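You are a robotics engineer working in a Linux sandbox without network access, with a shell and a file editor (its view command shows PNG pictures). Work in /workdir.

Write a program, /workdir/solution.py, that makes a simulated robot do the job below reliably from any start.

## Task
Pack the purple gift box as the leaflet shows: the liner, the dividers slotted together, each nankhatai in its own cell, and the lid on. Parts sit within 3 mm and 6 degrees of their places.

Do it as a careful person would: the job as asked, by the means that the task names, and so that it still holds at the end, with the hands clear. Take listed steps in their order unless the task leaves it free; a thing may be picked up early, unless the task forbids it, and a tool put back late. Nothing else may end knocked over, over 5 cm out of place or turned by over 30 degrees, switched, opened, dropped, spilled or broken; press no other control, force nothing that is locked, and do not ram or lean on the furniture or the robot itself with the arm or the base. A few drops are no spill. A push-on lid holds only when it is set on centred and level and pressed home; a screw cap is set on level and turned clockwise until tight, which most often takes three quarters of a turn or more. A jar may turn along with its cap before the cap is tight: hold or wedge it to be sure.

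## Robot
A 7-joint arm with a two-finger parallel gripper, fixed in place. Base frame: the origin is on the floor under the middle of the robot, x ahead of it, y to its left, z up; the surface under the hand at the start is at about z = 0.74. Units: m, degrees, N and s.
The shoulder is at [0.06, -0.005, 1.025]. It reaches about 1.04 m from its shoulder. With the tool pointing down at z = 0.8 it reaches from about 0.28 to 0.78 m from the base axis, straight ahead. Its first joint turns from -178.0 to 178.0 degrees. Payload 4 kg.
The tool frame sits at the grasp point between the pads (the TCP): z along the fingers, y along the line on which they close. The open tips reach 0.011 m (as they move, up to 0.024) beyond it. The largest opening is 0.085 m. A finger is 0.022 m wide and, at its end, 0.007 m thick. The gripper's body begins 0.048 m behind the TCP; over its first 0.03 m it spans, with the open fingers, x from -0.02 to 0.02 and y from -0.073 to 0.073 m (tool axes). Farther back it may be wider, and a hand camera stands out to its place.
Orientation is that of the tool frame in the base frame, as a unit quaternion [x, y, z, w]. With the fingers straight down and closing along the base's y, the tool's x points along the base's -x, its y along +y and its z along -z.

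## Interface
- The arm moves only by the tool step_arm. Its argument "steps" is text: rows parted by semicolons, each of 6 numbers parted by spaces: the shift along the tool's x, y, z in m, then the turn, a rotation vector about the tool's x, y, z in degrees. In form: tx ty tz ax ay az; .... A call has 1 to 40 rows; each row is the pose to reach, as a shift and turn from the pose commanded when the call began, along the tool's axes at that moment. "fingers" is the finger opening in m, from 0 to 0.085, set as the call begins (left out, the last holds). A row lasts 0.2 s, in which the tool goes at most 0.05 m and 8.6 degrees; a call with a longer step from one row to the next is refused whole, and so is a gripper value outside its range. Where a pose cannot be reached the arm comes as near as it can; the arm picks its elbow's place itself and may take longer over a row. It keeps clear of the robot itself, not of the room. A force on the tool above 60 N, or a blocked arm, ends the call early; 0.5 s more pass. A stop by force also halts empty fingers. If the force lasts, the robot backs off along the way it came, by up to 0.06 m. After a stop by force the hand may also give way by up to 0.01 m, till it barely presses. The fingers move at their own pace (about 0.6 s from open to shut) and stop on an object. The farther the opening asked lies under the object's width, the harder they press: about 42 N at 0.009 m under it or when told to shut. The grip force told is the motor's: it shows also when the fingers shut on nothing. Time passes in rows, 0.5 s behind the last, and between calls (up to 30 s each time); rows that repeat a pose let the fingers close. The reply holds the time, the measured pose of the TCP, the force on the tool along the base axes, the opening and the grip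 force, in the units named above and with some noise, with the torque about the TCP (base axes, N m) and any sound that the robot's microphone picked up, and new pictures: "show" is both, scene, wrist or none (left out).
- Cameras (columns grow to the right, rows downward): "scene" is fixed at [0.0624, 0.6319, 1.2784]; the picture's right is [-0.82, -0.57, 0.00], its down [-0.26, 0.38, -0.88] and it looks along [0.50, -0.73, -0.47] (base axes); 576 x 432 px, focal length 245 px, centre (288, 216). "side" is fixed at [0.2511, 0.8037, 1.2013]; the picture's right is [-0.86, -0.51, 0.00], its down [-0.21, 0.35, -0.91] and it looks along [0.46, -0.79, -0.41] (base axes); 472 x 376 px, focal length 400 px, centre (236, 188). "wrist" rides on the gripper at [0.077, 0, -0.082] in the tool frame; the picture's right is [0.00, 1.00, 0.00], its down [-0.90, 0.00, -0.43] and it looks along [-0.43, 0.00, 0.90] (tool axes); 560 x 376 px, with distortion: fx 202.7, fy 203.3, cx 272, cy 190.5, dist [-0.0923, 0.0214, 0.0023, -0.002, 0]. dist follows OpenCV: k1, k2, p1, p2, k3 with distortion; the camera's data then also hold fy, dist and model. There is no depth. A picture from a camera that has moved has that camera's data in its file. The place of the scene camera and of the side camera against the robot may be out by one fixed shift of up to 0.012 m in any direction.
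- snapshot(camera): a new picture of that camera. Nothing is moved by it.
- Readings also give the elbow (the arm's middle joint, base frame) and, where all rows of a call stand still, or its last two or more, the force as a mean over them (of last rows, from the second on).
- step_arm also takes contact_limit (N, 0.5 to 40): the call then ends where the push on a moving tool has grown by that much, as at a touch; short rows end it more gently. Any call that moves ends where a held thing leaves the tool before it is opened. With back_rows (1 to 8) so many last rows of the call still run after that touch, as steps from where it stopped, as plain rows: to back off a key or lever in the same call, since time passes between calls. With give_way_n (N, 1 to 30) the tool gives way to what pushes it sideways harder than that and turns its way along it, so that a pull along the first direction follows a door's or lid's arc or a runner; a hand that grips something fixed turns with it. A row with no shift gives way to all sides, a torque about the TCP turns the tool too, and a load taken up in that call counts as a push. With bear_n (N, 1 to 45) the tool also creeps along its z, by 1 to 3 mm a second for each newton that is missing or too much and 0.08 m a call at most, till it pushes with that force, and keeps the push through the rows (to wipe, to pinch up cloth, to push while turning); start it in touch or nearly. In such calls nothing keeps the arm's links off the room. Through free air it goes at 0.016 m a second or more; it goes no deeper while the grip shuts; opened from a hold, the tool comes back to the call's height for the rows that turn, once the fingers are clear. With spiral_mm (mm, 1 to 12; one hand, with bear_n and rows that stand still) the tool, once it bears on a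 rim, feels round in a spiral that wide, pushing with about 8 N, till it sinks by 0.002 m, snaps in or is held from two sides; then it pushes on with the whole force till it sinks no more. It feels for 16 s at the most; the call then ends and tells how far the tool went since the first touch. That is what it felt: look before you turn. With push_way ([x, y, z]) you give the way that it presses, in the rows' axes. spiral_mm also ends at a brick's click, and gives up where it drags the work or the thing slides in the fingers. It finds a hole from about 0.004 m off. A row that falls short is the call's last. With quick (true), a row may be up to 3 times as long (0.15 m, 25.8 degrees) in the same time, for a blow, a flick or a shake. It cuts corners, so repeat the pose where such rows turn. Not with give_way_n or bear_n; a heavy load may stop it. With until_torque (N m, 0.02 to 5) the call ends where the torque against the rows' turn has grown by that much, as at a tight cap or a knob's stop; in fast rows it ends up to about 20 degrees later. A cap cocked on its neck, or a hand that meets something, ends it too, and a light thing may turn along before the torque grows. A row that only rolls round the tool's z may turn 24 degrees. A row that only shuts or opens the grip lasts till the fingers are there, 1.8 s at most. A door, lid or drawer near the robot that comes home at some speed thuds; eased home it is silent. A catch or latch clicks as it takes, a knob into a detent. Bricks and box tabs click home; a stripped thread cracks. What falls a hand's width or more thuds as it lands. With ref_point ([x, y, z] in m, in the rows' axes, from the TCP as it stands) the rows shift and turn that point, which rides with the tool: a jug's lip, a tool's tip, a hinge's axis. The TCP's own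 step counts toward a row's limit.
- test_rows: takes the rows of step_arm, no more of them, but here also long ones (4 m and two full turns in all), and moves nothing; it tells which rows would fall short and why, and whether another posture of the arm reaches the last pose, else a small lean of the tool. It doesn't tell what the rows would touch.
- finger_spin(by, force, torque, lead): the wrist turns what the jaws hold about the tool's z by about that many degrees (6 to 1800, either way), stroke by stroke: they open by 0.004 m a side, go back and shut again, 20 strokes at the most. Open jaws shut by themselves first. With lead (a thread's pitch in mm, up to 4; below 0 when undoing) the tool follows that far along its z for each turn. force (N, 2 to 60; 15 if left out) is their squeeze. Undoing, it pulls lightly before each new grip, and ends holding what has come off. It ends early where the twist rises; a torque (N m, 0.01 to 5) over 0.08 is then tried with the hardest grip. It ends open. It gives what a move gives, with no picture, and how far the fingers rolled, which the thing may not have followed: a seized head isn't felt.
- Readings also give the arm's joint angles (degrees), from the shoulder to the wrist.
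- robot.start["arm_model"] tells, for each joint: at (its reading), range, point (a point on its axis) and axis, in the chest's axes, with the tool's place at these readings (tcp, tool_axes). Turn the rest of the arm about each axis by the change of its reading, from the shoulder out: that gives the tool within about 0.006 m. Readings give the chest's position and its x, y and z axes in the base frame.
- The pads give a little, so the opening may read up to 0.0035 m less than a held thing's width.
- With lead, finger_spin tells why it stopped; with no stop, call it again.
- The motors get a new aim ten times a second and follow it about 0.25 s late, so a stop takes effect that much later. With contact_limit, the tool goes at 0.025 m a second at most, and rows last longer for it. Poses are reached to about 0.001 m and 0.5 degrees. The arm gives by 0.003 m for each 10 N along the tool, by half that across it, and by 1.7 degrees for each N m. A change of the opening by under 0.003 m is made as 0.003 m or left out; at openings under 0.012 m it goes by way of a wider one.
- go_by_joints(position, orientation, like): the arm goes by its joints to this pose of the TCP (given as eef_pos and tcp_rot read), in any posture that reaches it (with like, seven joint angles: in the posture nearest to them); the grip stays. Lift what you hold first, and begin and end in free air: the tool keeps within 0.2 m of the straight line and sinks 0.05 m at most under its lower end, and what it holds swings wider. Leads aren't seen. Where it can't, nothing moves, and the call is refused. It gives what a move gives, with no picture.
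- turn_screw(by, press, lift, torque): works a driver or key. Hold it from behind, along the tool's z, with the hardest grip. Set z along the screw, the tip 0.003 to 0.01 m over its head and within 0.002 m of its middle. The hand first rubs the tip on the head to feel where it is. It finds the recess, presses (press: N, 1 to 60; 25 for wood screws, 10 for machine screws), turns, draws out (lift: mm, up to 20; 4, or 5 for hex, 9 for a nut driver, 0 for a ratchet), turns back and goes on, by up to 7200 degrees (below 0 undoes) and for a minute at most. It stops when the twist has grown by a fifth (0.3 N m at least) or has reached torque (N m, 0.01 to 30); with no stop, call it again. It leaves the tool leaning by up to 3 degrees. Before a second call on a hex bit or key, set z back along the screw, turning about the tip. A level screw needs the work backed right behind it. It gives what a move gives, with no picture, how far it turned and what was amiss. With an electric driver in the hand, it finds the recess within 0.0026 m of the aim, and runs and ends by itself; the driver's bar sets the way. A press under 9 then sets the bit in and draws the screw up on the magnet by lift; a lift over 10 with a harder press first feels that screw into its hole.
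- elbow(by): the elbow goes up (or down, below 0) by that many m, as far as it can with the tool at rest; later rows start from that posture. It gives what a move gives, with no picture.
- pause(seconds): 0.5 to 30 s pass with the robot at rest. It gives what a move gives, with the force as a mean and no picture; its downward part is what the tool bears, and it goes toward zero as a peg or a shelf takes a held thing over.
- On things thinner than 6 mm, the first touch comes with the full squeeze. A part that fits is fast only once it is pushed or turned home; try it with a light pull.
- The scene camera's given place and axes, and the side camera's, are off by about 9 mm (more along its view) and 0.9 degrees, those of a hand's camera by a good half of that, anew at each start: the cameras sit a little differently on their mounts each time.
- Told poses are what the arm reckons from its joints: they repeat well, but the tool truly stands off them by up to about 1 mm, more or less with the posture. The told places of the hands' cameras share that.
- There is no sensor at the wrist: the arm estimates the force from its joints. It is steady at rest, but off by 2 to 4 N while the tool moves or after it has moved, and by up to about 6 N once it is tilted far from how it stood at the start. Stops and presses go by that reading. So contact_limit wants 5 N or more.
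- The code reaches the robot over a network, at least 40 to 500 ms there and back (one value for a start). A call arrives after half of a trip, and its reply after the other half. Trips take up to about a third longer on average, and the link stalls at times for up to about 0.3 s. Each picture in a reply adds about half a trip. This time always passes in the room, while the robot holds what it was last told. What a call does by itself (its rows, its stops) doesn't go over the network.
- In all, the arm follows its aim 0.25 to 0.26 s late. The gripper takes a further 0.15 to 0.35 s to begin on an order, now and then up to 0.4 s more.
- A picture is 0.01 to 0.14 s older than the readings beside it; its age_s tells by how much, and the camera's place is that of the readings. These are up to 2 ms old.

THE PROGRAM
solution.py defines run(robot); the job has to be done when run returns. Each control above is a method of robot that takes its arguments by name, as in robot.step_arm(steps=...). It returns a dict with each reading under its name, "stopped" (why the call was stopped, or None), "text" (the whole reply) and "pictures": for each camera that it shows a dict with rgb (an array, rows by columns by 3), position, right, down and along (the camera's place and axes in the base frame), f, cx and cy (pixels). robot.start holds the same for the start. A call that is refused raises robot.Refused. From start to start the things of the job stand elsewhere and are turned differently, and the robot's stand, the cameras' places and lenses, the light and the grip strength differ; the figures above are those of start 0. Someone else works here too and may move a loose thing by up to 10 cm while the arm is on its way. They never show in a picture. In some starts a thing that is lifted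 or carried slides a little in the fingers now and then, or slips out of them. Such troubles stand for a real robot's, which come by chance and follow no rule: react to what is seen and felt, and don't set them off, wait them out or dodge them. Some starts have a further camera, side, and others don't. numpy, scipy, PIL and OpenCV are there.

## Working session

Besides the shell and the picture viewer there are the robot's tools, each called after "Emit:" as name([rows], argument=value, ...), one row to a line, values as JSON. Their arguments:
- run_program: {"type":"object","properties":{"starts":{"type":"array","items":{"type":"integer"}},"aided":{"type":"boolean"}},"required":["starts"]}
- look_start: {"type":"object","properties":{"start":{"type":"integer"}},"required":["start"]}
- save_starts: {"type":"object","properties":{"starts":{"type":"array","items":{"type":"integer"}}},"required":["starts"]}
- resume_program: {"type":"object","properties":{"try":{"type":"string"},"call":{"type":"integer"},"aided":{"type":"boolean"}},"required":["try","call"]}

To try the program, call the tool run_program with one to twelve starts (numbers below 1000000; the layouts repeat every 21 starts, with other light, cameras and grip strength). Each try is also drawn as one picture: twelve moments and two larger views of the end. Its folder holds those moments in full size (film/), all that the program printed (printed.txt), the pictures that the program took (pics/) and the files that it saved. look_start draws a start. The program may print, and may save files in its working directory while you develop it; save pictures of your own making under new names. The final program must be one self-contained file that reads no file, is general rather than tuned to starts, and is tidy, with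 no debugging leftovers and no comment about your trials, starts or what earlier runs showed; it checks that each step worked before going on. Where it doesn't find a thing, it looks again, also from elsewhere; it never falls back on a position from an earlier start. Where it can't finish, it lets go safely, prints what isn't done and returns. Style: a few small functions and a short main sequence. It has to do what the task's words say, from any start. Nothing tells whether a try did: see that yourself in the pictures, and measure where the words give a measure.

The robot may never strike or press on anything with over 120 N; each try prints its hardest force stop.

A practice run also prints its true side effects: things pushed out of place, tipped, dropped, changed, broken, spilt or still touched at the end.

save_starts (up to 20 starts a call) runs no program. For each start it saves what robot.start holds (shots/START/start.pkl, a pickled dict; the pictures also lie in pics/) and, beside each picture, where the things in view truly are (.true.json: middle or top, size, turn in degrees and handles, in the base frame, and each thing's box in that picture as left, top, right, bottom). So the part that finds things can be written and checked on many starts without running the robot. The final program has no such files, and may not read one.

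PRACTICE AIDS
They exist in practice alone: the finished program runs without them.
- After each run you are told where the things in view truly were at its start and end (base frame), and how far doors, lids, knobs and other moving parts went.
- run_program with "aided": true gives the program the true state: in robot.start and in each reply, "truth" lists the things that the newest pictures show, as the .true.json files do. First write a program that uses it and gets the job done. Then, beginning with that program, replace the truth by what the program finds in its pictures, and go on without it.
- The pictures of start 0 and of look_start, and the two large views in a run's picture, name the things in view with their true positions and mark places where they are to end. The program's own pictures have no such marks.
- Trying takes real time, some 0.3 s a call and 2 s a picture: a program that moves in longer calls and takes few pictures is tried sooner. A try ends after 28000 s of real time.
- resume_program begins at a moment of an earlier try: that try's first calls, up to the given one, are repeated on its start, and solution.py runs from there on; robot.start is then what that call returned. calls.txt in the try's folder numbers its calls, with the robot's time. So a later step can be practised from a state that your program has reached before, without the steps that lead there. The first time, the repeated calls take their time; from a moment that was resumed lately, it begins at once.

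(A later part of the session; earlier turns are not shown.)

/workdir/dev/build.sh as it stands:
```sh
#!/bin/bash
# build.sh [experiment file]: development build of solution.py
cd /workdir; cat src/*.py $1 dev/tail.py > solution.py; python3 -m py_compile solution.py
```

Emit:
run_program(starts=[126,127,129,131,133,136])

```text
start 126: the program ran to its end; ended at 228 s after 104 calls; force stops 0; side effects: none; picture: runs/032_start126/film.png
truly, at the start (base frame, m): gift box middle [0.728, -0.001, 0.748], turned -85.0 degrees; gold liner middle [0.55, -0.29, 0.752], turned -87.0 degrees; long divider middle [0.608, -0.007, 0.755], turned -90.0 degrees; long divider middle [0.582, -0.007, 0.755], turned -90.0 degrees; short divider middle [0.556, -0.007, 0.755], turned -90.0 degrees; short divider middle [0.53, -0.006, 0.755], turned -90.0 degrees; short divider middle [0.504, -0.006, 0.755], turned -90.0 degrees; pistachio nankhatai middle [0.98, 0.367, 0.754], turned 56.0 degrees; pistachio nankhatai middle [0.677, 0.327, 0.758], turned 120.0 degrees; pistachio nankhatai middle [0.761, 0.335, 0.758], turned -176.0 degrees; pistachio nankhatai middle [0.639, 0.432, 0.754], turned -171.0 degrees; rose nankhatai middle [0.584, 0.26, 0.758], turned -90.0 degrees; rose nankhatai middle [0.652, 0.26, 0.758], turned -90.0 degrees; rose nankhatai middle [0.728, 0.173, 0.758], turned -35.0 degrees; rose nankhatai middle [0.889, 0.313, 0.754], turned -59.0 degrees; cocoa nankhatai middle [0.58, 0.334, 0.758], turned 20.0 degrees
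truly, at the end (base frame, m): gift box middle [0.729, 0.0, 0.748], turned -85.0 degrees; gold liner middle [0.729, -0.001, 0.756], turned -85.0 degrees; long divider middle [0.608, -0.006, 0.755], turned -91.0 degrees; long divider middle [0.582, -0.007, 0.755], turned -90.0 degrees; short divider middle [0.556, -0.007, 0.755], turned -90.0 degrees; short divider middle [0.53, -0.006, 0.755], turned -90.0 degrees; short divider middle [0.504, -0.006, 0.755], turned -90.0 degrees; pistachio nankhatai middle [0.98, 0.367, 0.754], turned 56.0 degrees; pistachio nankhatai middle [0.677, 0.327, 0.758], turned 120.0 degrees; pistachio nankhatai middle [0.761, 0.335, 0.758], turned -176.0 degrees; pistachio nankhatai middle [0.639, 0.432, 0.754], turned -171.0 degrees; rose nankhatai middle [0.584, 0.26, 0.758], turned -90.0 degrees; rose nankhatai middle [0.652, 0.26, 0.758], turned -90.0 degrees; rose nankhatai middle [0.728, 0.173, 0.758], turned -35.0 degrees; rose nankhatai middle [0.889, 0.313, 0.754], turned -59.0 degrees; cocoa nankhatai middle [0.58, 0.334, 0.758], turned 20.0 degrees

start 127: the program ran to its end; ended at 197 s after 96 calls; force stops 0; side effects: none; picture: runs/032_start127/film.png
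truly, at the start (base frame, m): gift box middle [0.742, -0.01, 0.748], turned -81.0 degrees; gold liner middle [0.576, -0.283, 0.752], turned -89.0 degrees; long divider middle [0.606, 0.002, 0.755], turned -90.0 degrees; long divider middle [0.58, 0.002, 0.755], turned -90.0 degrees; short divider middle [0.554, 0.002, 0.755], turned -90.0 degrees; short divider middle [0.528, 0.002, 0.755], turned -90.0 degrees; short divider middle [0.502, 0.002, 0.755], turned -90.0 degrees; pistachio nankhatai middle [0.588, 0.302, 0.758], turned 26.0 degrees; pistachio nankhatai middle [0.652, 0.33, 0.758], turned -90.0 degrees; pistachio nankhatai middle [0.635, 0.454, 0.754], turned -15.0 degrees; pistachio nankhatai middle [0.783, 0.317, 0.758], turned 29.0 degrees; rose nankhatai middle [0.488, 0.28, 0.754], turned 90.0 degrees; rose nankhatai middle [0.652, 0.26, 0.758], turned -90.0 degrees; rose nankhatai middle [0.756, 0.245, 0.758], turned -3.0 degrees; rose nankhatai middle [0.562, 0.402, 0.754], turned 148.0 degrees; cocoa nankhatai middle [0.509, 0.189, 0.754], turned 163.0 degrees
truly, at the end (base frame, m): gift box middle [0.743, -0.009, 0.748], turned -81.0 degrees; gold liner middle [0.743, -0.009, 0.756], turned -81.0 degrees; long divider middle [0.606, 0.002, 0.755], turned -90.0 degrees; long divider middle [0.58, 0.002, 0.755], turned -90.0 degrees; short divider middle [0.554, 0.002, 0.755], turned -90.0 degrees; short divider middle [0.528, 0.002, 0.755], turned -90.0 degrees; short divider middle [0.502, 0.002, 0.755], turned -90.0 degrees; pistachio nankhatai middle [0.588, 0.302, 0.758], turned 26.0 degrees; pistachio nankhatai middle [0.652, 0.33, 0.758], turned -90.0 degrees; pistachio nankhatai middle [0.635, 0.454, 0.754], turned -15.0 degrees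; pistachio nankhatai middle [0.783, 0.317, 0.758], turned 29.0 degrees; rose nankhatai middle [0.488, 0.28, 0.754], turned 90.0 degrees; rose nankhatai middle [0.652, 0.26, 0.758], turned -90.0 degrees; rose nankhatai middle [0.756, 0.245, 0.758], turned -3.0 degrees; rose nankhatai middle [0.562, 0.402, 0.754], turned 148.0 degrees; cocoa nankhatai middle [0.509, 0.189, 0.754], turned 163.0 degrees

start 129: the program ran to its end; ended at 204 s after 101 calls; force stops 0; side effects: none; picture: runs/032_start129/film.png
truly, at the start (base frame, m): gift box middle [0.745, -0.102, 0.748], turned -89.0 degrees; gold liner middle [0.579, -0.353, 0.752], turned -86.0 degrees; long divider middle [0.603, -0.113, 0.755], turned -92.0 degrees; long divider middle [0.577, -0.112, 0.755], turned -92.0 degrees; short divider middle [0.551, -0.112, 0.755], turned -92.0 degrees; short divider middle [0.525, -0.111, 0.755], turned -92.0 degrees; short divider middle [0.499, -0.11, 0.755], turned -92.0 degrees; pistachio nankhatai middle [0.492, 0.069, 0.754], turned -171.0 degrees; pistachio nankhatai middle [0.672, 0.222, 0.758], turned -177.0 degrees; pistachio nankhatai middle [0.58, 0.339, 0.754], turned -95.0 degrees; pistachio nankhatai middle [0.976, 0.25, 0.754], turned -68.0 degrees; rose nankhatai middle [0.674, 0.379, 0.754], turned -37.0 degrees; rose nankhatai middle [0.652, 0.16, 0.758], turned -90.0 degrees; rose nankhatai middle [0.72, 0.099, 0.758], turned -74.0 degrees; rose nankhatai middle [0.788, 0.16, 0.758], turned -90.0 degrees; cocoa nankhatai middle [0.501, 0.136, 0.754], turned 177.0 degrees
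truly, at the end (base frame, m): gift box middle [0.746, -0.102, 0.748], turned -89.0 degrees; gold liner middle [0.745, -0.102, 0.756], turned -89.0 degrees; long divider middle [0.603, -0.113, 0.755], turned -92.0 degrees; long divider middle [0.577, -0.112, 0.755], turned -92.0 degrees; short divider middle [0.551, -0.112, 0.755], turned -92.0 degrees; short divider middle [0.525, -0.111, 0.755], turned -92.0 degrees; short divider middle [0.499, -0.11, 0.755], turned -92.0 degrees; pistachio nankhatai middle [0.492, 0.069, 0.754], turned -171.0 degrees; pistachio nankhatai middle [0.672, 0.222, 0.758], turned -177.0 degrees; pistachio nankhatai middle [0.58, 0.339, 0.754], turned -95.0 degrees; pistachio nankhatai middle [0.976, 0.25, 0.754], turned -68.0 degrees; rose nankhatai middle [0.674, 0.379, 0.754], turned -37.0 degrees; rose nankhatai middle [0.652, 0.16, 0.758], turned -90.0 degrees; rose nankhatai middle [0.72, 0.099, 0.758], turned -74.0 degrees; rose nankhatai middle [0.788, 0.16, 0.758], turned -90.0 degrees; cocoa nankhatai middle [0.501, 0.136, 0.754], turned 177.0 degrees

start 131: the program ran to its end; ended at 185 s after 74 calls; force stops 0; side effects: none; picture: runs/032_start131/film.png
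truly, at the start (base frame, m): gift box middle [0.702, -0.114, 0.748], turned -86.0 degrees; gold liner middle [0.507, -0.356, 0.752], turned -86.0 degrees; long divider middle [0.556, -0.098, 0.755], turned -90.0 degrees; long divider middle [0.53, -0.098, 0.755], turned -90.0 degrees; short divider middle [0.504, -0.098, 0.755], turned -90.0 degrees; short divider middle [0.478, -0.098, 0.755], turned -90.0 degrees; short divider middle [0.452, -0.098, 0.755], turned -90.0 degrees; pistachio nankhatai middle [0.434, 0.166, 0.754], turned -154.0 degrees; pistachio nankhatai middle [0.606, 0.072, 0.758], turned 66.0 degrees; pistachio nankhatai middle [0.644, 0.227, 0.758], turned -114.0 degrees; pistachio nankhatai middle [0.748, 0.108, 0.758], turned 71.0 degrees; rose nankhatai middle [0.917, 0.191, 0.754], turned -18.0 degrees; rose nankhatai middle [0.602, 0.16, 0.758], turned -90.0 degrees; rose nankhatai middle [0.53, 0.222, 0.758], turned 71.0 degrees; rose nankhatai middle [0.436, 0.08, 0.754], turned 88.0 degrees; cocoa nankhatai middle [0.534, 0.09, 0.758], turned -90.0 degrees
truly, at the end (base frame, m): gift box middle [0.702, -0.113, 0.748], turned -86.0 degrees; gold liner middle [0.702, -0.113, 0.756], turned -86.0 degrees; long divider middle [0.556, -0.098, 0.755], turned -90.0 degrees; long divider middle [0.53, -0.098, 0.755], turned -90.0 degrees; short divider middle [0.504, -0.098, 0.755], turned -90.0 degrees; short divider middle [0.478, -0.098, 0.755], turned -90.0 degrees; short divider middle [0.452, -0.098, 0.755], turned -90.0 degrees; pistachio nankhatai middle [0.434, 0.166, 0.754], turned -154.0 degrees; pistachio nankhatai middle [0.606, 0.072, 0.758], turned 66.0 degrees; pistachio nankhatai middle [0.644, 0.227, 0.758], turned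 -114.0 degrees; pistachio nankhatai middle [0.748, 0.108, 0.758], turned 71.0 degrees; rose nankhatai middle [0.917, 0.191, 0.754], turned -18.0 degrees; rose nankhatai middle [0.602, 0.16, 0.758], turned -90.0 degrees; rose nankhatai middle [0.53, 0.222, 0.758], turned 71.0 degrees; rose nankhatai middle [0.436, 0.08, 0.754], turned 88.0 degrees; cocoa nankhatai middle [0.534, 0.09, 0.758], turned -90.0 degrees

start 133: the program ran to its end; ended at 232 s after 107 calls; force stops 0; side effects: none; picture: runs/032_start133/film.png
truly, at the start (base frame, m): gift box middle [0.632, -0.064, 0.748], turned -92.0 degrees; gold liner middle [0.483, -0.337, 0.752], turned -94.0 degrees; long divider middle [0.509, -0.068, 0.755], turned -87.0 degrees; long divider middle [0.483, -0.07, 0.755], turned -87.0 degrees; short divider middle [0.457, -0.071, 0.755], turned -87.0 degrees; short divider middle [0.431, -0.072, 0.755], turned -87.0 degrees; short divider middle [0.405, -0.074, 0.755], turned -87.0 degrees; pistachio nankhatai middle [0.545, 0.369, 0.754], turned -90.0 degrees; pistachio nankhatai middle [0.614, 0.28, 0.758], turned -179.0 degrees; pistachio nankhatai middle [0.892, 0.351, 0.754], turned -147.0 degrees; pistachio nankhatai middle [0.564, 0.466, 0.754], turned -132.0 degrees; rose nankhatai middle [0.389, 0.285, 0.754], turned -50.0 degrees; rose nankhatai middle [0.552, 0.21, 0.758], turned -90.0 degrees; rose nankhatai middle [0.49, 0.219, 0.758], turned 177.0 degrees; rose nankhatai middle [0.679, 0.234, 0.758], turned 28.0 degrees; cocoa nankhatai middle [0.494, 0.147, 0.758], turned -96.0 degrees
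truly, at the end (base frame, m): gift box middle [0.632, -0.064, 0.748], turned -93.0 degrees; gold liner middle [0.632, -0.064, 0.756], turned -93.0 degrees; long divider middle [0.509, -0.068, 0.755], turned -87.0 degrees; long divider middle [0.483, -0.07, 0.755], turned -87.0 degrees; short divider middle [0.457, -0.071, 0.755], turned -87.0 degrees; short divider middle [0.431, -0.072, 0.755], turned -87.0 degrees; short divider middle [0.405, -0.074, 0.755], turned -87.0 degrees; pistachio nankhatai middle [0.545, 0.369, 0.754], turned -90.0 degrees; pistachio nankhatai middle [0.614, 0.28, 0.758], turned -179.0 degrees; pistachio nankhatai middle [0.892, 0.351, 0.754], turned -147.0 degrees; pistachio nankhatai middle [0.564, 0.466, 0.754], turned -132.0 degrees; rose nankhatai middle [0.389, 0.285, 0.754], turned -50.0 degrees; rose nankhatai middle [0.552, 0.21, 0.758], turned -90.0 degrees; rose nankhatai middle [0.49, 0.219, 0.758], turned 177.0 degrees; rose nankhatai middle [0.679, 0.234, 0.758], turned 28.0 degrees; cocoa nankhatai middle [0.494, 0.147, 0.758], turned -96.0 degrees

start 136: the program ran to its end; ended at 184 s after 93 calls; force stops 0; side effects: none; picture: runs/032_start136/film.png
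truly, at the start (base frame, m): gift box middle [0.706, -0.083, 0.748], turned -89.0 degrees; gold liner middle [0.52, -0.361, 0.752], turned -90.0 degrees; long divider middle [0.553, -0.081, 0.755], turned -91.0 degrees; long divider middle [0.527, -0.081, 0.755], turned -91.0 degrees; short divider middle [0.501, -0.08, 0.755], turned -91.0 degrees; short divider middle [0.475, -0.08, 0.755], turned -91.0 degrees; short divider middle [0.449, -0.079, 0.755], turned -91.0 degrees; pistachio nankhatai middle [0.534, 0.23, 0.758], turned -90.0 degrees; pistachio nankhatai middle [0.602, 0.23, 0.758], turned -90.0 degrees; pistachio nankhatai middle [0.67, 0.23, 0.758], turned -90.0 degrees; pistachio nankhatai middle [0.738, 0.23, 0.758], turned -90.0 degrees; rose nankhatai middle [0.528, 0.122, 0.758], turned -102.0 degrees; rose nankhatai middle [0.602, 0.16, 0.758], turned -90.0 degrees; rose nankhatai middle [0.447, 0.265, 0.754], turned -133.0 degrees; rose nankhatai middle [0.737, 0.101, 0.758], turned -42.0 degrees; cocoa nankhatai middle [0.595, 0.395, 0.754], turned -98.0 degrees
truly, at the end (base frame, m): gift box middle [0.706, -0.083, 0.748], turned -89.0 degrees; gold liner middle [0.705, -0.082, 0.756], turned -88.0 degrees; long divider middle [0.553, -0.081, 0.755], turned -91.0 degrees; long divider middle [0.527, -0.081, 0.755], turned -91.0 degrees; short divider middle [0.501, -0.08, 0.755], turned -91.0 degrees; short divider middle [0.475, -0.08, 0.755], turned -91.0 degrees; short divider middle [0.449, -0.079, 0.755], turned -91.0 degrees; pistachio nankhatai middle [0.534, 0.23, 0.758], turned -90.0 degrees; pistachio nankhatai middle [0.602, 0.23, 0.758], turned -90.0 degrees; pistachio nankhatai middle [0.67, 0.23, 0.758], turned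 -90.0 degrees; pistachio nankhatai middle [0.738, 0.23, 0.758], turned -90.0 degrees; rose nankhatai middle [0.528, 0.122, 0.758], turned -102.0 degrees; rose nankhatai middle [0.602, 0.16, 0.758], turned -90.0 degrees; rose nankhatai middle [0.447, 0.265, 0.754], turned -133.0 degrees; rose nankhatai middle [0.737, 0.101, 0.758], turned -42.0 degrees; cocoa nankhatai middle [0.595, 0.395, 0.754], turned -98.0 degrees
```

```bash
cd /workdir && python3 dev/sn.py 032 '==|DROP|TROUBLE|Stopped|CRASH|track|take|true|STOP' | cut -c1-120
```

```text
##### 032_start126
[10] == liner
[11] track liner 1.00 [-0.963 -0.094 -0. ] -0.12 0.0
[12] take liner 1.00 [ 0.346 -0.2 0. ] [ 0.55 -0.29 0.74] 92.86825249816481
[18] DROP 4 12
[22] track liner 0.98 [106.05 170.962 23.372] 2.17 0.2
[23] track liner 1.00 [ 0.334 -0.154 -0.001] -0.01 0.2
[24] track liner 1.00 [ 0.175 -0.027 -0. ] -0.01 0.2
[25] take liner 1.00 [0.134 0.169 0. ] [ 0.657 -0.119 0.764] 95.01655030103652
[31] DROP 4 8
[35] track liner 1.00 [ 72.509 123.295 -7.31 ] 0.03 0.1
[36] track liner 1.00 [ 0.205 -0.131 0. ] -0.02 0.1
[36] true? 0.56 [2.88 2.204 5.252] [ 0.049 0.291 -0.099]
[37] track liner 1.00 [-0.145 0.139 -0. ] 0.02 0.1
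[38] take liner 1.00 [ 0.367 -0.087 0. ] [0.729 0.005 0.756] 95.05269449412985
[44] DROP 1 3
[48] track liner 1.00 [ -0.091 -6.498 -11.99 ] -0.36 0.1
[48] true? 1.00 [0.062 0.014 0.071] [-0.024 0.127 -0.021]
[48] == lid
[49] track lid 0.98 [-9.418 6.819 0. ] 0.12 0.0
[50] take lid 0.59 [-0.759 0.263 0. ] [ 0.77 -0.274 0.74 ] 90.06149451470587
[56] DROP 4 12
[60] track lid 1.00 [-18.945 142.05 19.677] 2.97 8.1
[61] track lid 1.00 [0.267 0.218 0.006] -0.01 8.1
[61] true? 0.45 [-6.282 0.159 1.814] [-0.376 1.505 -0.416]
[62] track lid 1.00 [-0.044 0.017 0.005] 0.01 8.1
[63] take lid 1.00 [-0.384 0.124 0.173] [ 0.752 -0.132 0.76 ] 92.95218810935226
[69] DROP 2 8
[73] track lid 1.00 [-8.304 48.098 3.125] 0.85 9.3
[74] track lid 1.00 [-0.119 0.24 0.042] 0.01 9.3
[74] true? 0.49 [-1.79 -2.178 -4.053] [ 0.895 -1.476 0.703]
[75] track lid 1.00 [ 0.052 0.003 -0.006] 0.00 9.3
[76] take lid 1.00 [-0.408 0.23 -0.258] [ 0.743 -0.084 0.763] 93.75848995984872
[81] DROP 0 7
[85] track lid 1.00 [8.935 2.23 0.069] -0.01 9.1
[85] true? 0.50 [-6.078 -0.015 3.317] [0.402 0.388 0.337]
[86] track lid 1.00 [-0.154 -0.112 0.006] 0.05 9.1
[87] take lid 1.00 [-0.37 -0.005 -0.134] [ 0.752 -0.082 0.763] 93.74243330554053
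[92] track liner 1.00 [0.201 0.569 0. ] 0.03 0.0
[102] track lid 1.00 [0.956 0.418 0. ] 0.41 0.0
[102] true? 1.00 [ 0.577 -0.897 0.522] [-0.007 0.035 0.398]

##### 032_start127
[10] == liner
[11] track liner 1.00 [ 0.359 -0.517 0. ] -0.03 0.0
[12] take liner 1.00 [ 0.279 -0.08 -0. ] [ 0.576 -0.282 0.74 ] 91.17973918049803
[18] DROP 7 12
[22] track liner 0.00 [0. 0. 0.] 0.00 0.0
[27] track liner 1.00 [-7.487 3.983 14.836] 2.37 6.7
[27] true? 0.57 [3.669 1.539 3.968] [-0.464 3.607 -1.328]
[28] track liner 0.98 [-0.194 -0.119 -0.026] 0.01 6.7
[29] take liner 1.00 [-0.087 0.281 -0.328] [ 0.724 -0.038 0.754] 98.38465522838311
[35] DROP 4 6
[39] track liner 1.00 [ 18.628 29.357 -10.526] 0.46 0.0
[39] true? 1.00 [ 0.023 -0.017 -0.073] [ 0.016 0.03 -0.007]
[39] == lid
[40] track lid 1.00 [-0.775 2.239 0. ] -1.51 0.0
[41] take lid 0.60 [-0.457 0.216 0. ] [ 0.767 -0.262 0.74 ] 91.50570301618986
[47] DROP 5 11
[51] track lid 1.00 [-15.113 147.201 20.982] 5.21 8.7
[52] track lid 1.00 [-0.213 -0.018 -0.017] -0.02 8.7
[52] true? 0.48 [-5.079 2.459 7.348] [-1.937 5.158 -1.994]
[53] track lid 1.00 [0.004 0.111 0.015] 0.01 8.7
[54] take lid 1.00 [0.171 0.2 0.571] [ 0.751 -0.115 0.761] 96.57172039939172
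[60] DROP 1 7
[64] track lid 1.00 [-4.897 43.993 2.395] 2.68 10.1
[65] track lid 1.00 [ 0.083 -0.053 0.001] -0.01 10.1
[65] true? 0.52 [-3.503 2.264 3.991] [-3.451 1.928 -2.657]
[66] track lid 1.00 [-0.122 -0.024 -0.016] -0.00 10.1
[67] take lid 1.00 [0.14 0.166 0.211] [ 0.746 -0.071 0.764] 99.10999041134578
[73] DROP 2 6
[77] track lid 1.00 [-4.095 71.982 -1.781] 0.58 3.1
[78] track lid 1.00 [-0.396 0.007 -0.004] -0.05 3.1
[78] true? 1.00 [10.234 -0.828 6.385] [-0.076 3.222 0.78 ]
[79] track lid 1.00 [-0.018 -0.035 0.002] -0.00 3.1
[80] take lid 1.00 [-0.078 -0.043 -0.086] [0.742 0.001 0.762] 99.67891699645236
[85] track liner 1.00 [0.267 0.603 0. ] 0.29 0.0
[94] track lid 1.00 [1.808 0.062 0. ] 0.11 0.0
[94] true? 1.00 [ 0.043 -1.738 0.575] [-0.149 -0.002 0.137]

##### 032_start129
[10] == liner
[11] track liner 1.00 [-0.086 -0.113 0. ] 0.06 0.0
[12] take liner 1.00 [0.283 0.427 0. ] [ 0.579 -0.353 0.74 ] 93.87657503791935
[17] DROP 0 12
[21] track liner 1.00 [-0.019 -0.03 -0. ] 0.08 0.0
[22] track liner 1.00 [ 0.063 -0.043 -0. ] 0.02 0.0
[23] take liner 1.00 [0.351 0.445 0. ] [ 0.579 -0.353 0.74 ] 93.96579083277248
[28] DROP 0 11
[32] track liner 1.00 [14.769 12.835 -0. ] -0.85 0.0
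[33] track liner 1.00 [ 0.058 0.073 -0. ] 0.00 0.0
[34] take liner 1.00 [0.054 0.216 0. ] [ 0.593 -0.34 0.74 ] 93.07340580560975
[40] DROP 2 11
[44] track liner 0.00 [-2.836 -0.186 -0. ] 0.57 0.0
[49] track liner 1.00 [-9.49 9.614 23.907] 0.43 0.3
[50] track liner 1.00 [0.192 0.269 0.002] 0.03 0.3
[51] take liner 0.89 [ 0.353 0.178 -0. ] [ 0.636 -0.269 0.764] 93.47993502919782
[56] track box 0.95 [-0.391 0.319 0. ] 0.03 0.0
[69] track liner 1.00 [-0.283 -0.475 -0. ] -0.07 0.0
[69] true? 1.00 [ 0.007 -0.016 -0.143] [-0.029 0.037 0.007]
[69] == lid
[70] track lid 1.00 [-5.689 -4.979 0. ] -2.92 0.0
[71] take lid 0.97 [-0.457 0.356 0. ] [ 0.77 -0.373 0.74 ] 90.06034850319418
[77] DROP 6 12
[81] track lid 0.00 [-0.376 -8.724 0. ] -2.54 0.0
[86] track lid 1.00 [-20.22 11.678 24.919] 4.74 6.3
[86] true? 0.35 [-3.659 -1.979 3.948] [0.839 3.696 0.699]
[87] track lid 1.00 [0.341 0.524 0.021] -0.05 6.3
[88] take lid 1.00 [-0.291 0.2 0.164] [ 0.75 -0.186 0.765] 88.65902691213478
[94] DROP 4 6
[98] track lid 1.00 [-5.723 84.599 -8.887] 2.52 0.2
[99] track lid 1.00 [ 0.316 -0.125 -0.001] -0.08 0.2
[99] true? 1.00 [1.964 0.335 0.656] [ 0.034 -0.054 -0.198]

##### 032_start131
[10] == liner
[11] track liner 1.00 [ 0.164 -0.35 -0. ] 0.00 0.0
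[12] take liner 1.00 [-0.02 0.487 -0. ] [ 0.507 -0.356 0.74 ] 93.94744187292999
[18] DROP 7 12
[22] track liner 0.00 [0. 0. 0.] 0.00 0.0
[27] track liner 1.00 [-12.072 5.586 15.469] 4.52 7.1
[27] true? 1.00 [ 3.921 4.35 11.469] [-5.665 -4.244 1.352]
[28] track liner 1.00 [0.267 0.197 0.041] -0.01 7.1
[29] take liner 0.99 [ 0.033 0.269 -0.111] [ 0.691 -0.126 0.755] 94.50992748928596
[35] DROP 1 3
[39] track liner 1.00 [ 10.962 12.883 -11.551] -0.09 0.0
[39] true? 1.00 [-0.01 -0.022 -0.175] [ 0.017 -0.011 0.002]
[39] == lid
[40] track lid 1.00 [-3.737 6.903 0. ] 0.02 0.0
[41] take lid 0.00 [-0.359 0. 0. ] [ 0.72 -0.373 0.74 ] 90.01336498578334
[41] TROUBLE lid: it is no longer where it was
[45] track lid 1.00 [-70.013 -26.553 -0. ] 0.95 0.0
[46] track lid 1.00 [ 0.053 -0.376 0. ] -0.01 0.0
[46] true? 0.00 [ 0.001 2.935 -0.997] [ 0.193 -0.007 -0.009]
[47] track lid 1.00 [ 0.04 -0.103 0. ] -0.00 0.0
[48] take lid 0.98 [-0.059 0.045 0. ] [ 0.65 -0.4 0.74] 90.96924822357674
[54] DROP 5 12
[58] track lid 1.00 [ 24.701 143.949 18.473] 0.90 7.7
[59] track lid 1.00 [0.147 0.072 0.017] -0.05 7.7
[59] true? 0.49 [-8.027 5.345 6.652] [-1.728 3.887 -2.033]
[60] track lid 1.00 [-0.137 0.056 -0.001] 0.02 7.7
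[61] take lid 1.00 [-0.279 -0.026 0.245] [ 0.675 -0.256 0.759] 91.80842270924678
[67] DROP 6 8
[71] track lid 1.00 [ 26.743 143.203 -2.324] 2.46 0.1
[72] track lid 1.00 [ 0.314 0.159 -0. ] -0.04 0.1
[72] true? 1.00 [ 0.16 -0.222 0.454] [-0.108 -0.039 -0.196]

##### 032_start133
[10] == liner
[11] track liner 1.00 [-0.451 0.369 -0. ] 0.01 0.0
[12] take liner 1.00 [0.32 0.677 0. ] [ 0.483 -0.336 0.74 ] 85.82475201839307
[18] DROP 2 12
[22] track liner 1.00 [16.62 29.603 0. ] 0.12 0.0
[23] track liner 1.00 [-0.009 -0.104 0. ] -0.01 0.0
[24] take liner 1.00 [0.058 0.216 0. ] [ 0.499 -0.307 0.74 ] 85.90556354293855
[30] DROP 5 12
[34] track liner 0.00 [0. 0. 0.] 0.00 0.0
[36] track liner 0.94 [-10.141 -16.269 23.574] 3.13 0.3
[37] track liner 0.95 [0.018 0.173 0.001] -0.04 0.3
[38] take liner 0.97 [-0.038 0.085 0. ] [ 0.577 -0.163 0.763] 87.12553390962154
[44] DROP 4 7
[48] track liner 1.00 [ 52.518 98.893 -13.69 ] 0.38 4.5
[49] track liner 1.00 [ 0.397 -0.23 -0.032] 0.01 4.5
[49] true? 1.00 [2.435 1.543 5.993] [ 4.436 0.067 -0.037]
[50] track liner 1.00 [ 0.105 -0.174 -0.009] 0.03 4.5
[51] take liner 1.00 [0.326 0.813 0.4 ] [ 0.629 -0.064 0.75 ] 87.43166718252222
[56] track box 0.99 [-0.286 0.065 0. ] -0.01 0.0
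[65] track liner 1.00 [ 0.384 -0.339 0. ] -0.05 0.0
[65] true? 1.00 [0.035 0.006 0.106] [ 0.067 0.065 -0.014]
[65] == lid
[66] track lid 1.00 [-5.469 -1.887 0. ] 0.07 0.0
[67] take lid 0.59 [-0.357 0.09 0. ] [ 0.674 -0.334 0.74 ] 90.05756867112702
[73] DROP 3 12
[77] track lid 0.03 [ 6.879 -3.84 -0. ] -2.31 0.0
[79] track lid 1.00 [-4.901 3.546 17.172] 2.25 7.3
[79] true? 0.36 [-1.622 -2.043 -2.851] [-0.171 1.8 -0.421]
[80] track lid 1.00 [-0.09 -0.149 -0.015] -0.01 7.3
[81] take lid 1.00 [-0.478 -0.185 0.123] [ 0.662 -0.235 0.757] 89.2110742334648
[87] DROP 2 9
[91] track lid 1.00 [-10.989 60.486 3.498] -0.82 8.5
[92] track lid 1.00 [ 0.272 0.143 -0.005] -0.04 8.5
[92] true? 0.45 [-5.008 -0.385 1.804] [ 0.03 0.999 -0.105]
[93] track lid 1.00 [-0.246 -0.098 0.008] 0.01 8.5
[94] take lid 1.00 [-0.02 -0.121 0.043] [ 0.651 -0.175 0.76 ] 88.32462501582236
[100] DROP 5 7
[104] track lid 1.00 [-19.377 111.198 -4.279] -0.66 0.2
[105] track lid 1.00 [0.193 0.142 0. ] 0.05 0.2
[105] true? 1.00 [0.521 0.617 0.787] [ 0.168 -0.043 0.093]

##### 032_start136
[10] == liner
[11] track liner 1.00 [-0.131 0.542 -0. ] 0.03 0.0
[12] take liner 0.91 [0.092 0.45 0. ] [ 0.519 -0.361 0.74 ] 89.80121868309568
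[18] DROP 5 12
[22] track liner 0.00 [0. 0. 0.] 0.00 0.0
[24] track liner 1.00 [-8.408 -6.043 19.737] 1.22 1.9
[25] track liner 0.97 [ 0.131 -0.211 0.008] -0.03 1.9
[26] take liner 1.00 [0.394 0.173 0.332] [ 0.643 -0.175 0.76 ] 91.16229251477301
[32] DROP 5 7
[36] track liner 0.51 [ 62.77 91.651 -15.936] 0.09 0.2
[38] track liner 1.00 [-1.309 -0.485 4.027] -1.77 0.0
[38] true? 1.00 [ 0.022 -0.001 0.027] [ 0.038 0.029 -0.008]
[38] == lid
[39] track lid 1.00 [-11.87 6.382 0. ] 0.03 0.0
[40] take lid 0.69 [-0.149 0.317 0. ] [ 0.72 -0.374 0.74 ] 90.03037520845339
[46] DROP 3 12
[50] track lid 1.00 [-7.321 86.166 15.427] -1.30 7.5
[51] track lid 1.00 [-0.188 -0.063 -0.008] -0.04 7.5
[51] true? 0.00 [-2.453 -0.155 -2.748] [-3.003 1.703 -4.249]
[52] track lid 1.00 [ 0.035 -0.005 -0.001] 0.01 7.5
[53] take lid 1.00 [0.042 0.108 0.349] [ 0.712 -0.288 0.756] 88.65376870713355
[59] DROP 4 9
[63] track lid 1.00 [ -5.761 177.881 5.686] 3.01 3.7
[64] track lid 1.00 [ 0.049 -0.733 -0.048] -0.02 3.7
[64] true? 0.00 [-1.02 -0.073 7.342] [-0.225 -3.538 0.359]
[65] track lid 1.00 [-0.023 0.085 0.006] 0.01 3.7
[66] take lid 1.00 [0.177 0.053 0.586] [ 0.706 -0.11 0.762] 91.57653384364178
[71] DROP 0 3
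[75] track lid 1.00 [-1.157 15.087 0.17 ] 0.53 3.4
[75] true? 1.00 [-11.665 0.607 6.185] [ 0.017 -3.357 0.868]
[76] track lid 1.00 [ 0.058 -0.496 -0.029] 0.03 3.4
[77] take lid 1.00 [ 0.155 -0.008 0.44 ] [ 0.705 -0.096 0.763] 92.10087676365579
[82] track liner 0.97 [-0.848 0.49 0. ] 0.26 0.0
[91] track lid 1.00 [ 1.537 -0.739 0. ] 0.12 0.0
[91] true? 1.00 [-0.495 -1.437 0.612] [ 0.016 -0.047 0.116]
```

```bash
cd /workdir && dev/build.sh && cat dev/an.py
```

```text
import sys,glob,re
for d in sorted(glob.glob(f'/workdir/runs/{sys.argv[1]}*')):
    print('#####',d[14:]); cur=''
    for l in open(d+'/notes.txt'):
        l=l.rstrip(); nums=[float(x) for x in re.findall(r'-?\d+\.\d*(?:e-?\d+)?',l)]; show=False
        if '==' in l: cur=l; continue
        if any(k in l for k in('STOP','TROUBLE','CRASH','False','None','NOT DONE','Stopped','inf','NOTE')): show=True
        elif ' held ' in l: show=nums[0]<0.6 or max(map(abs,nums[1:]))>1.3
        elif ' true? ' in l: show=nums[0]<0.7 or max(map(abs,nums[1:]))>1.0
        elif ' track ' in l: show=nums[0]<0.62 or max(map(abs,nums[1:]))>(7 if 'lid' in l else 2.0)
        elif ' take ' in l: show=nums[0]<0.7 or max(map(abs,nums[1:4]))>3.5
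        elif 'in hand' in l: show=max(map(abs,nums[1:4]))>1.5 or nums[0]<0.68
        elif 'landed' in l: show=max(map(abs,nums[1:3]))>1.6 or nums[0]<0.68
        elif ' cake [' in l: show=((nums[0]-nums[3])**2+(nums[1]-nums[4])**2)**.5>0.012
        elif 'placed ' in l: show=nums[0]<0.7 or max(map(abs,nums[1:4]))>1.5
        if show:
            if cur: print(cur); cur=''
            print(re.sub(r' +',' ',re.sub(r'; the commanded pose[^|]*\|','',l))[:190])
```

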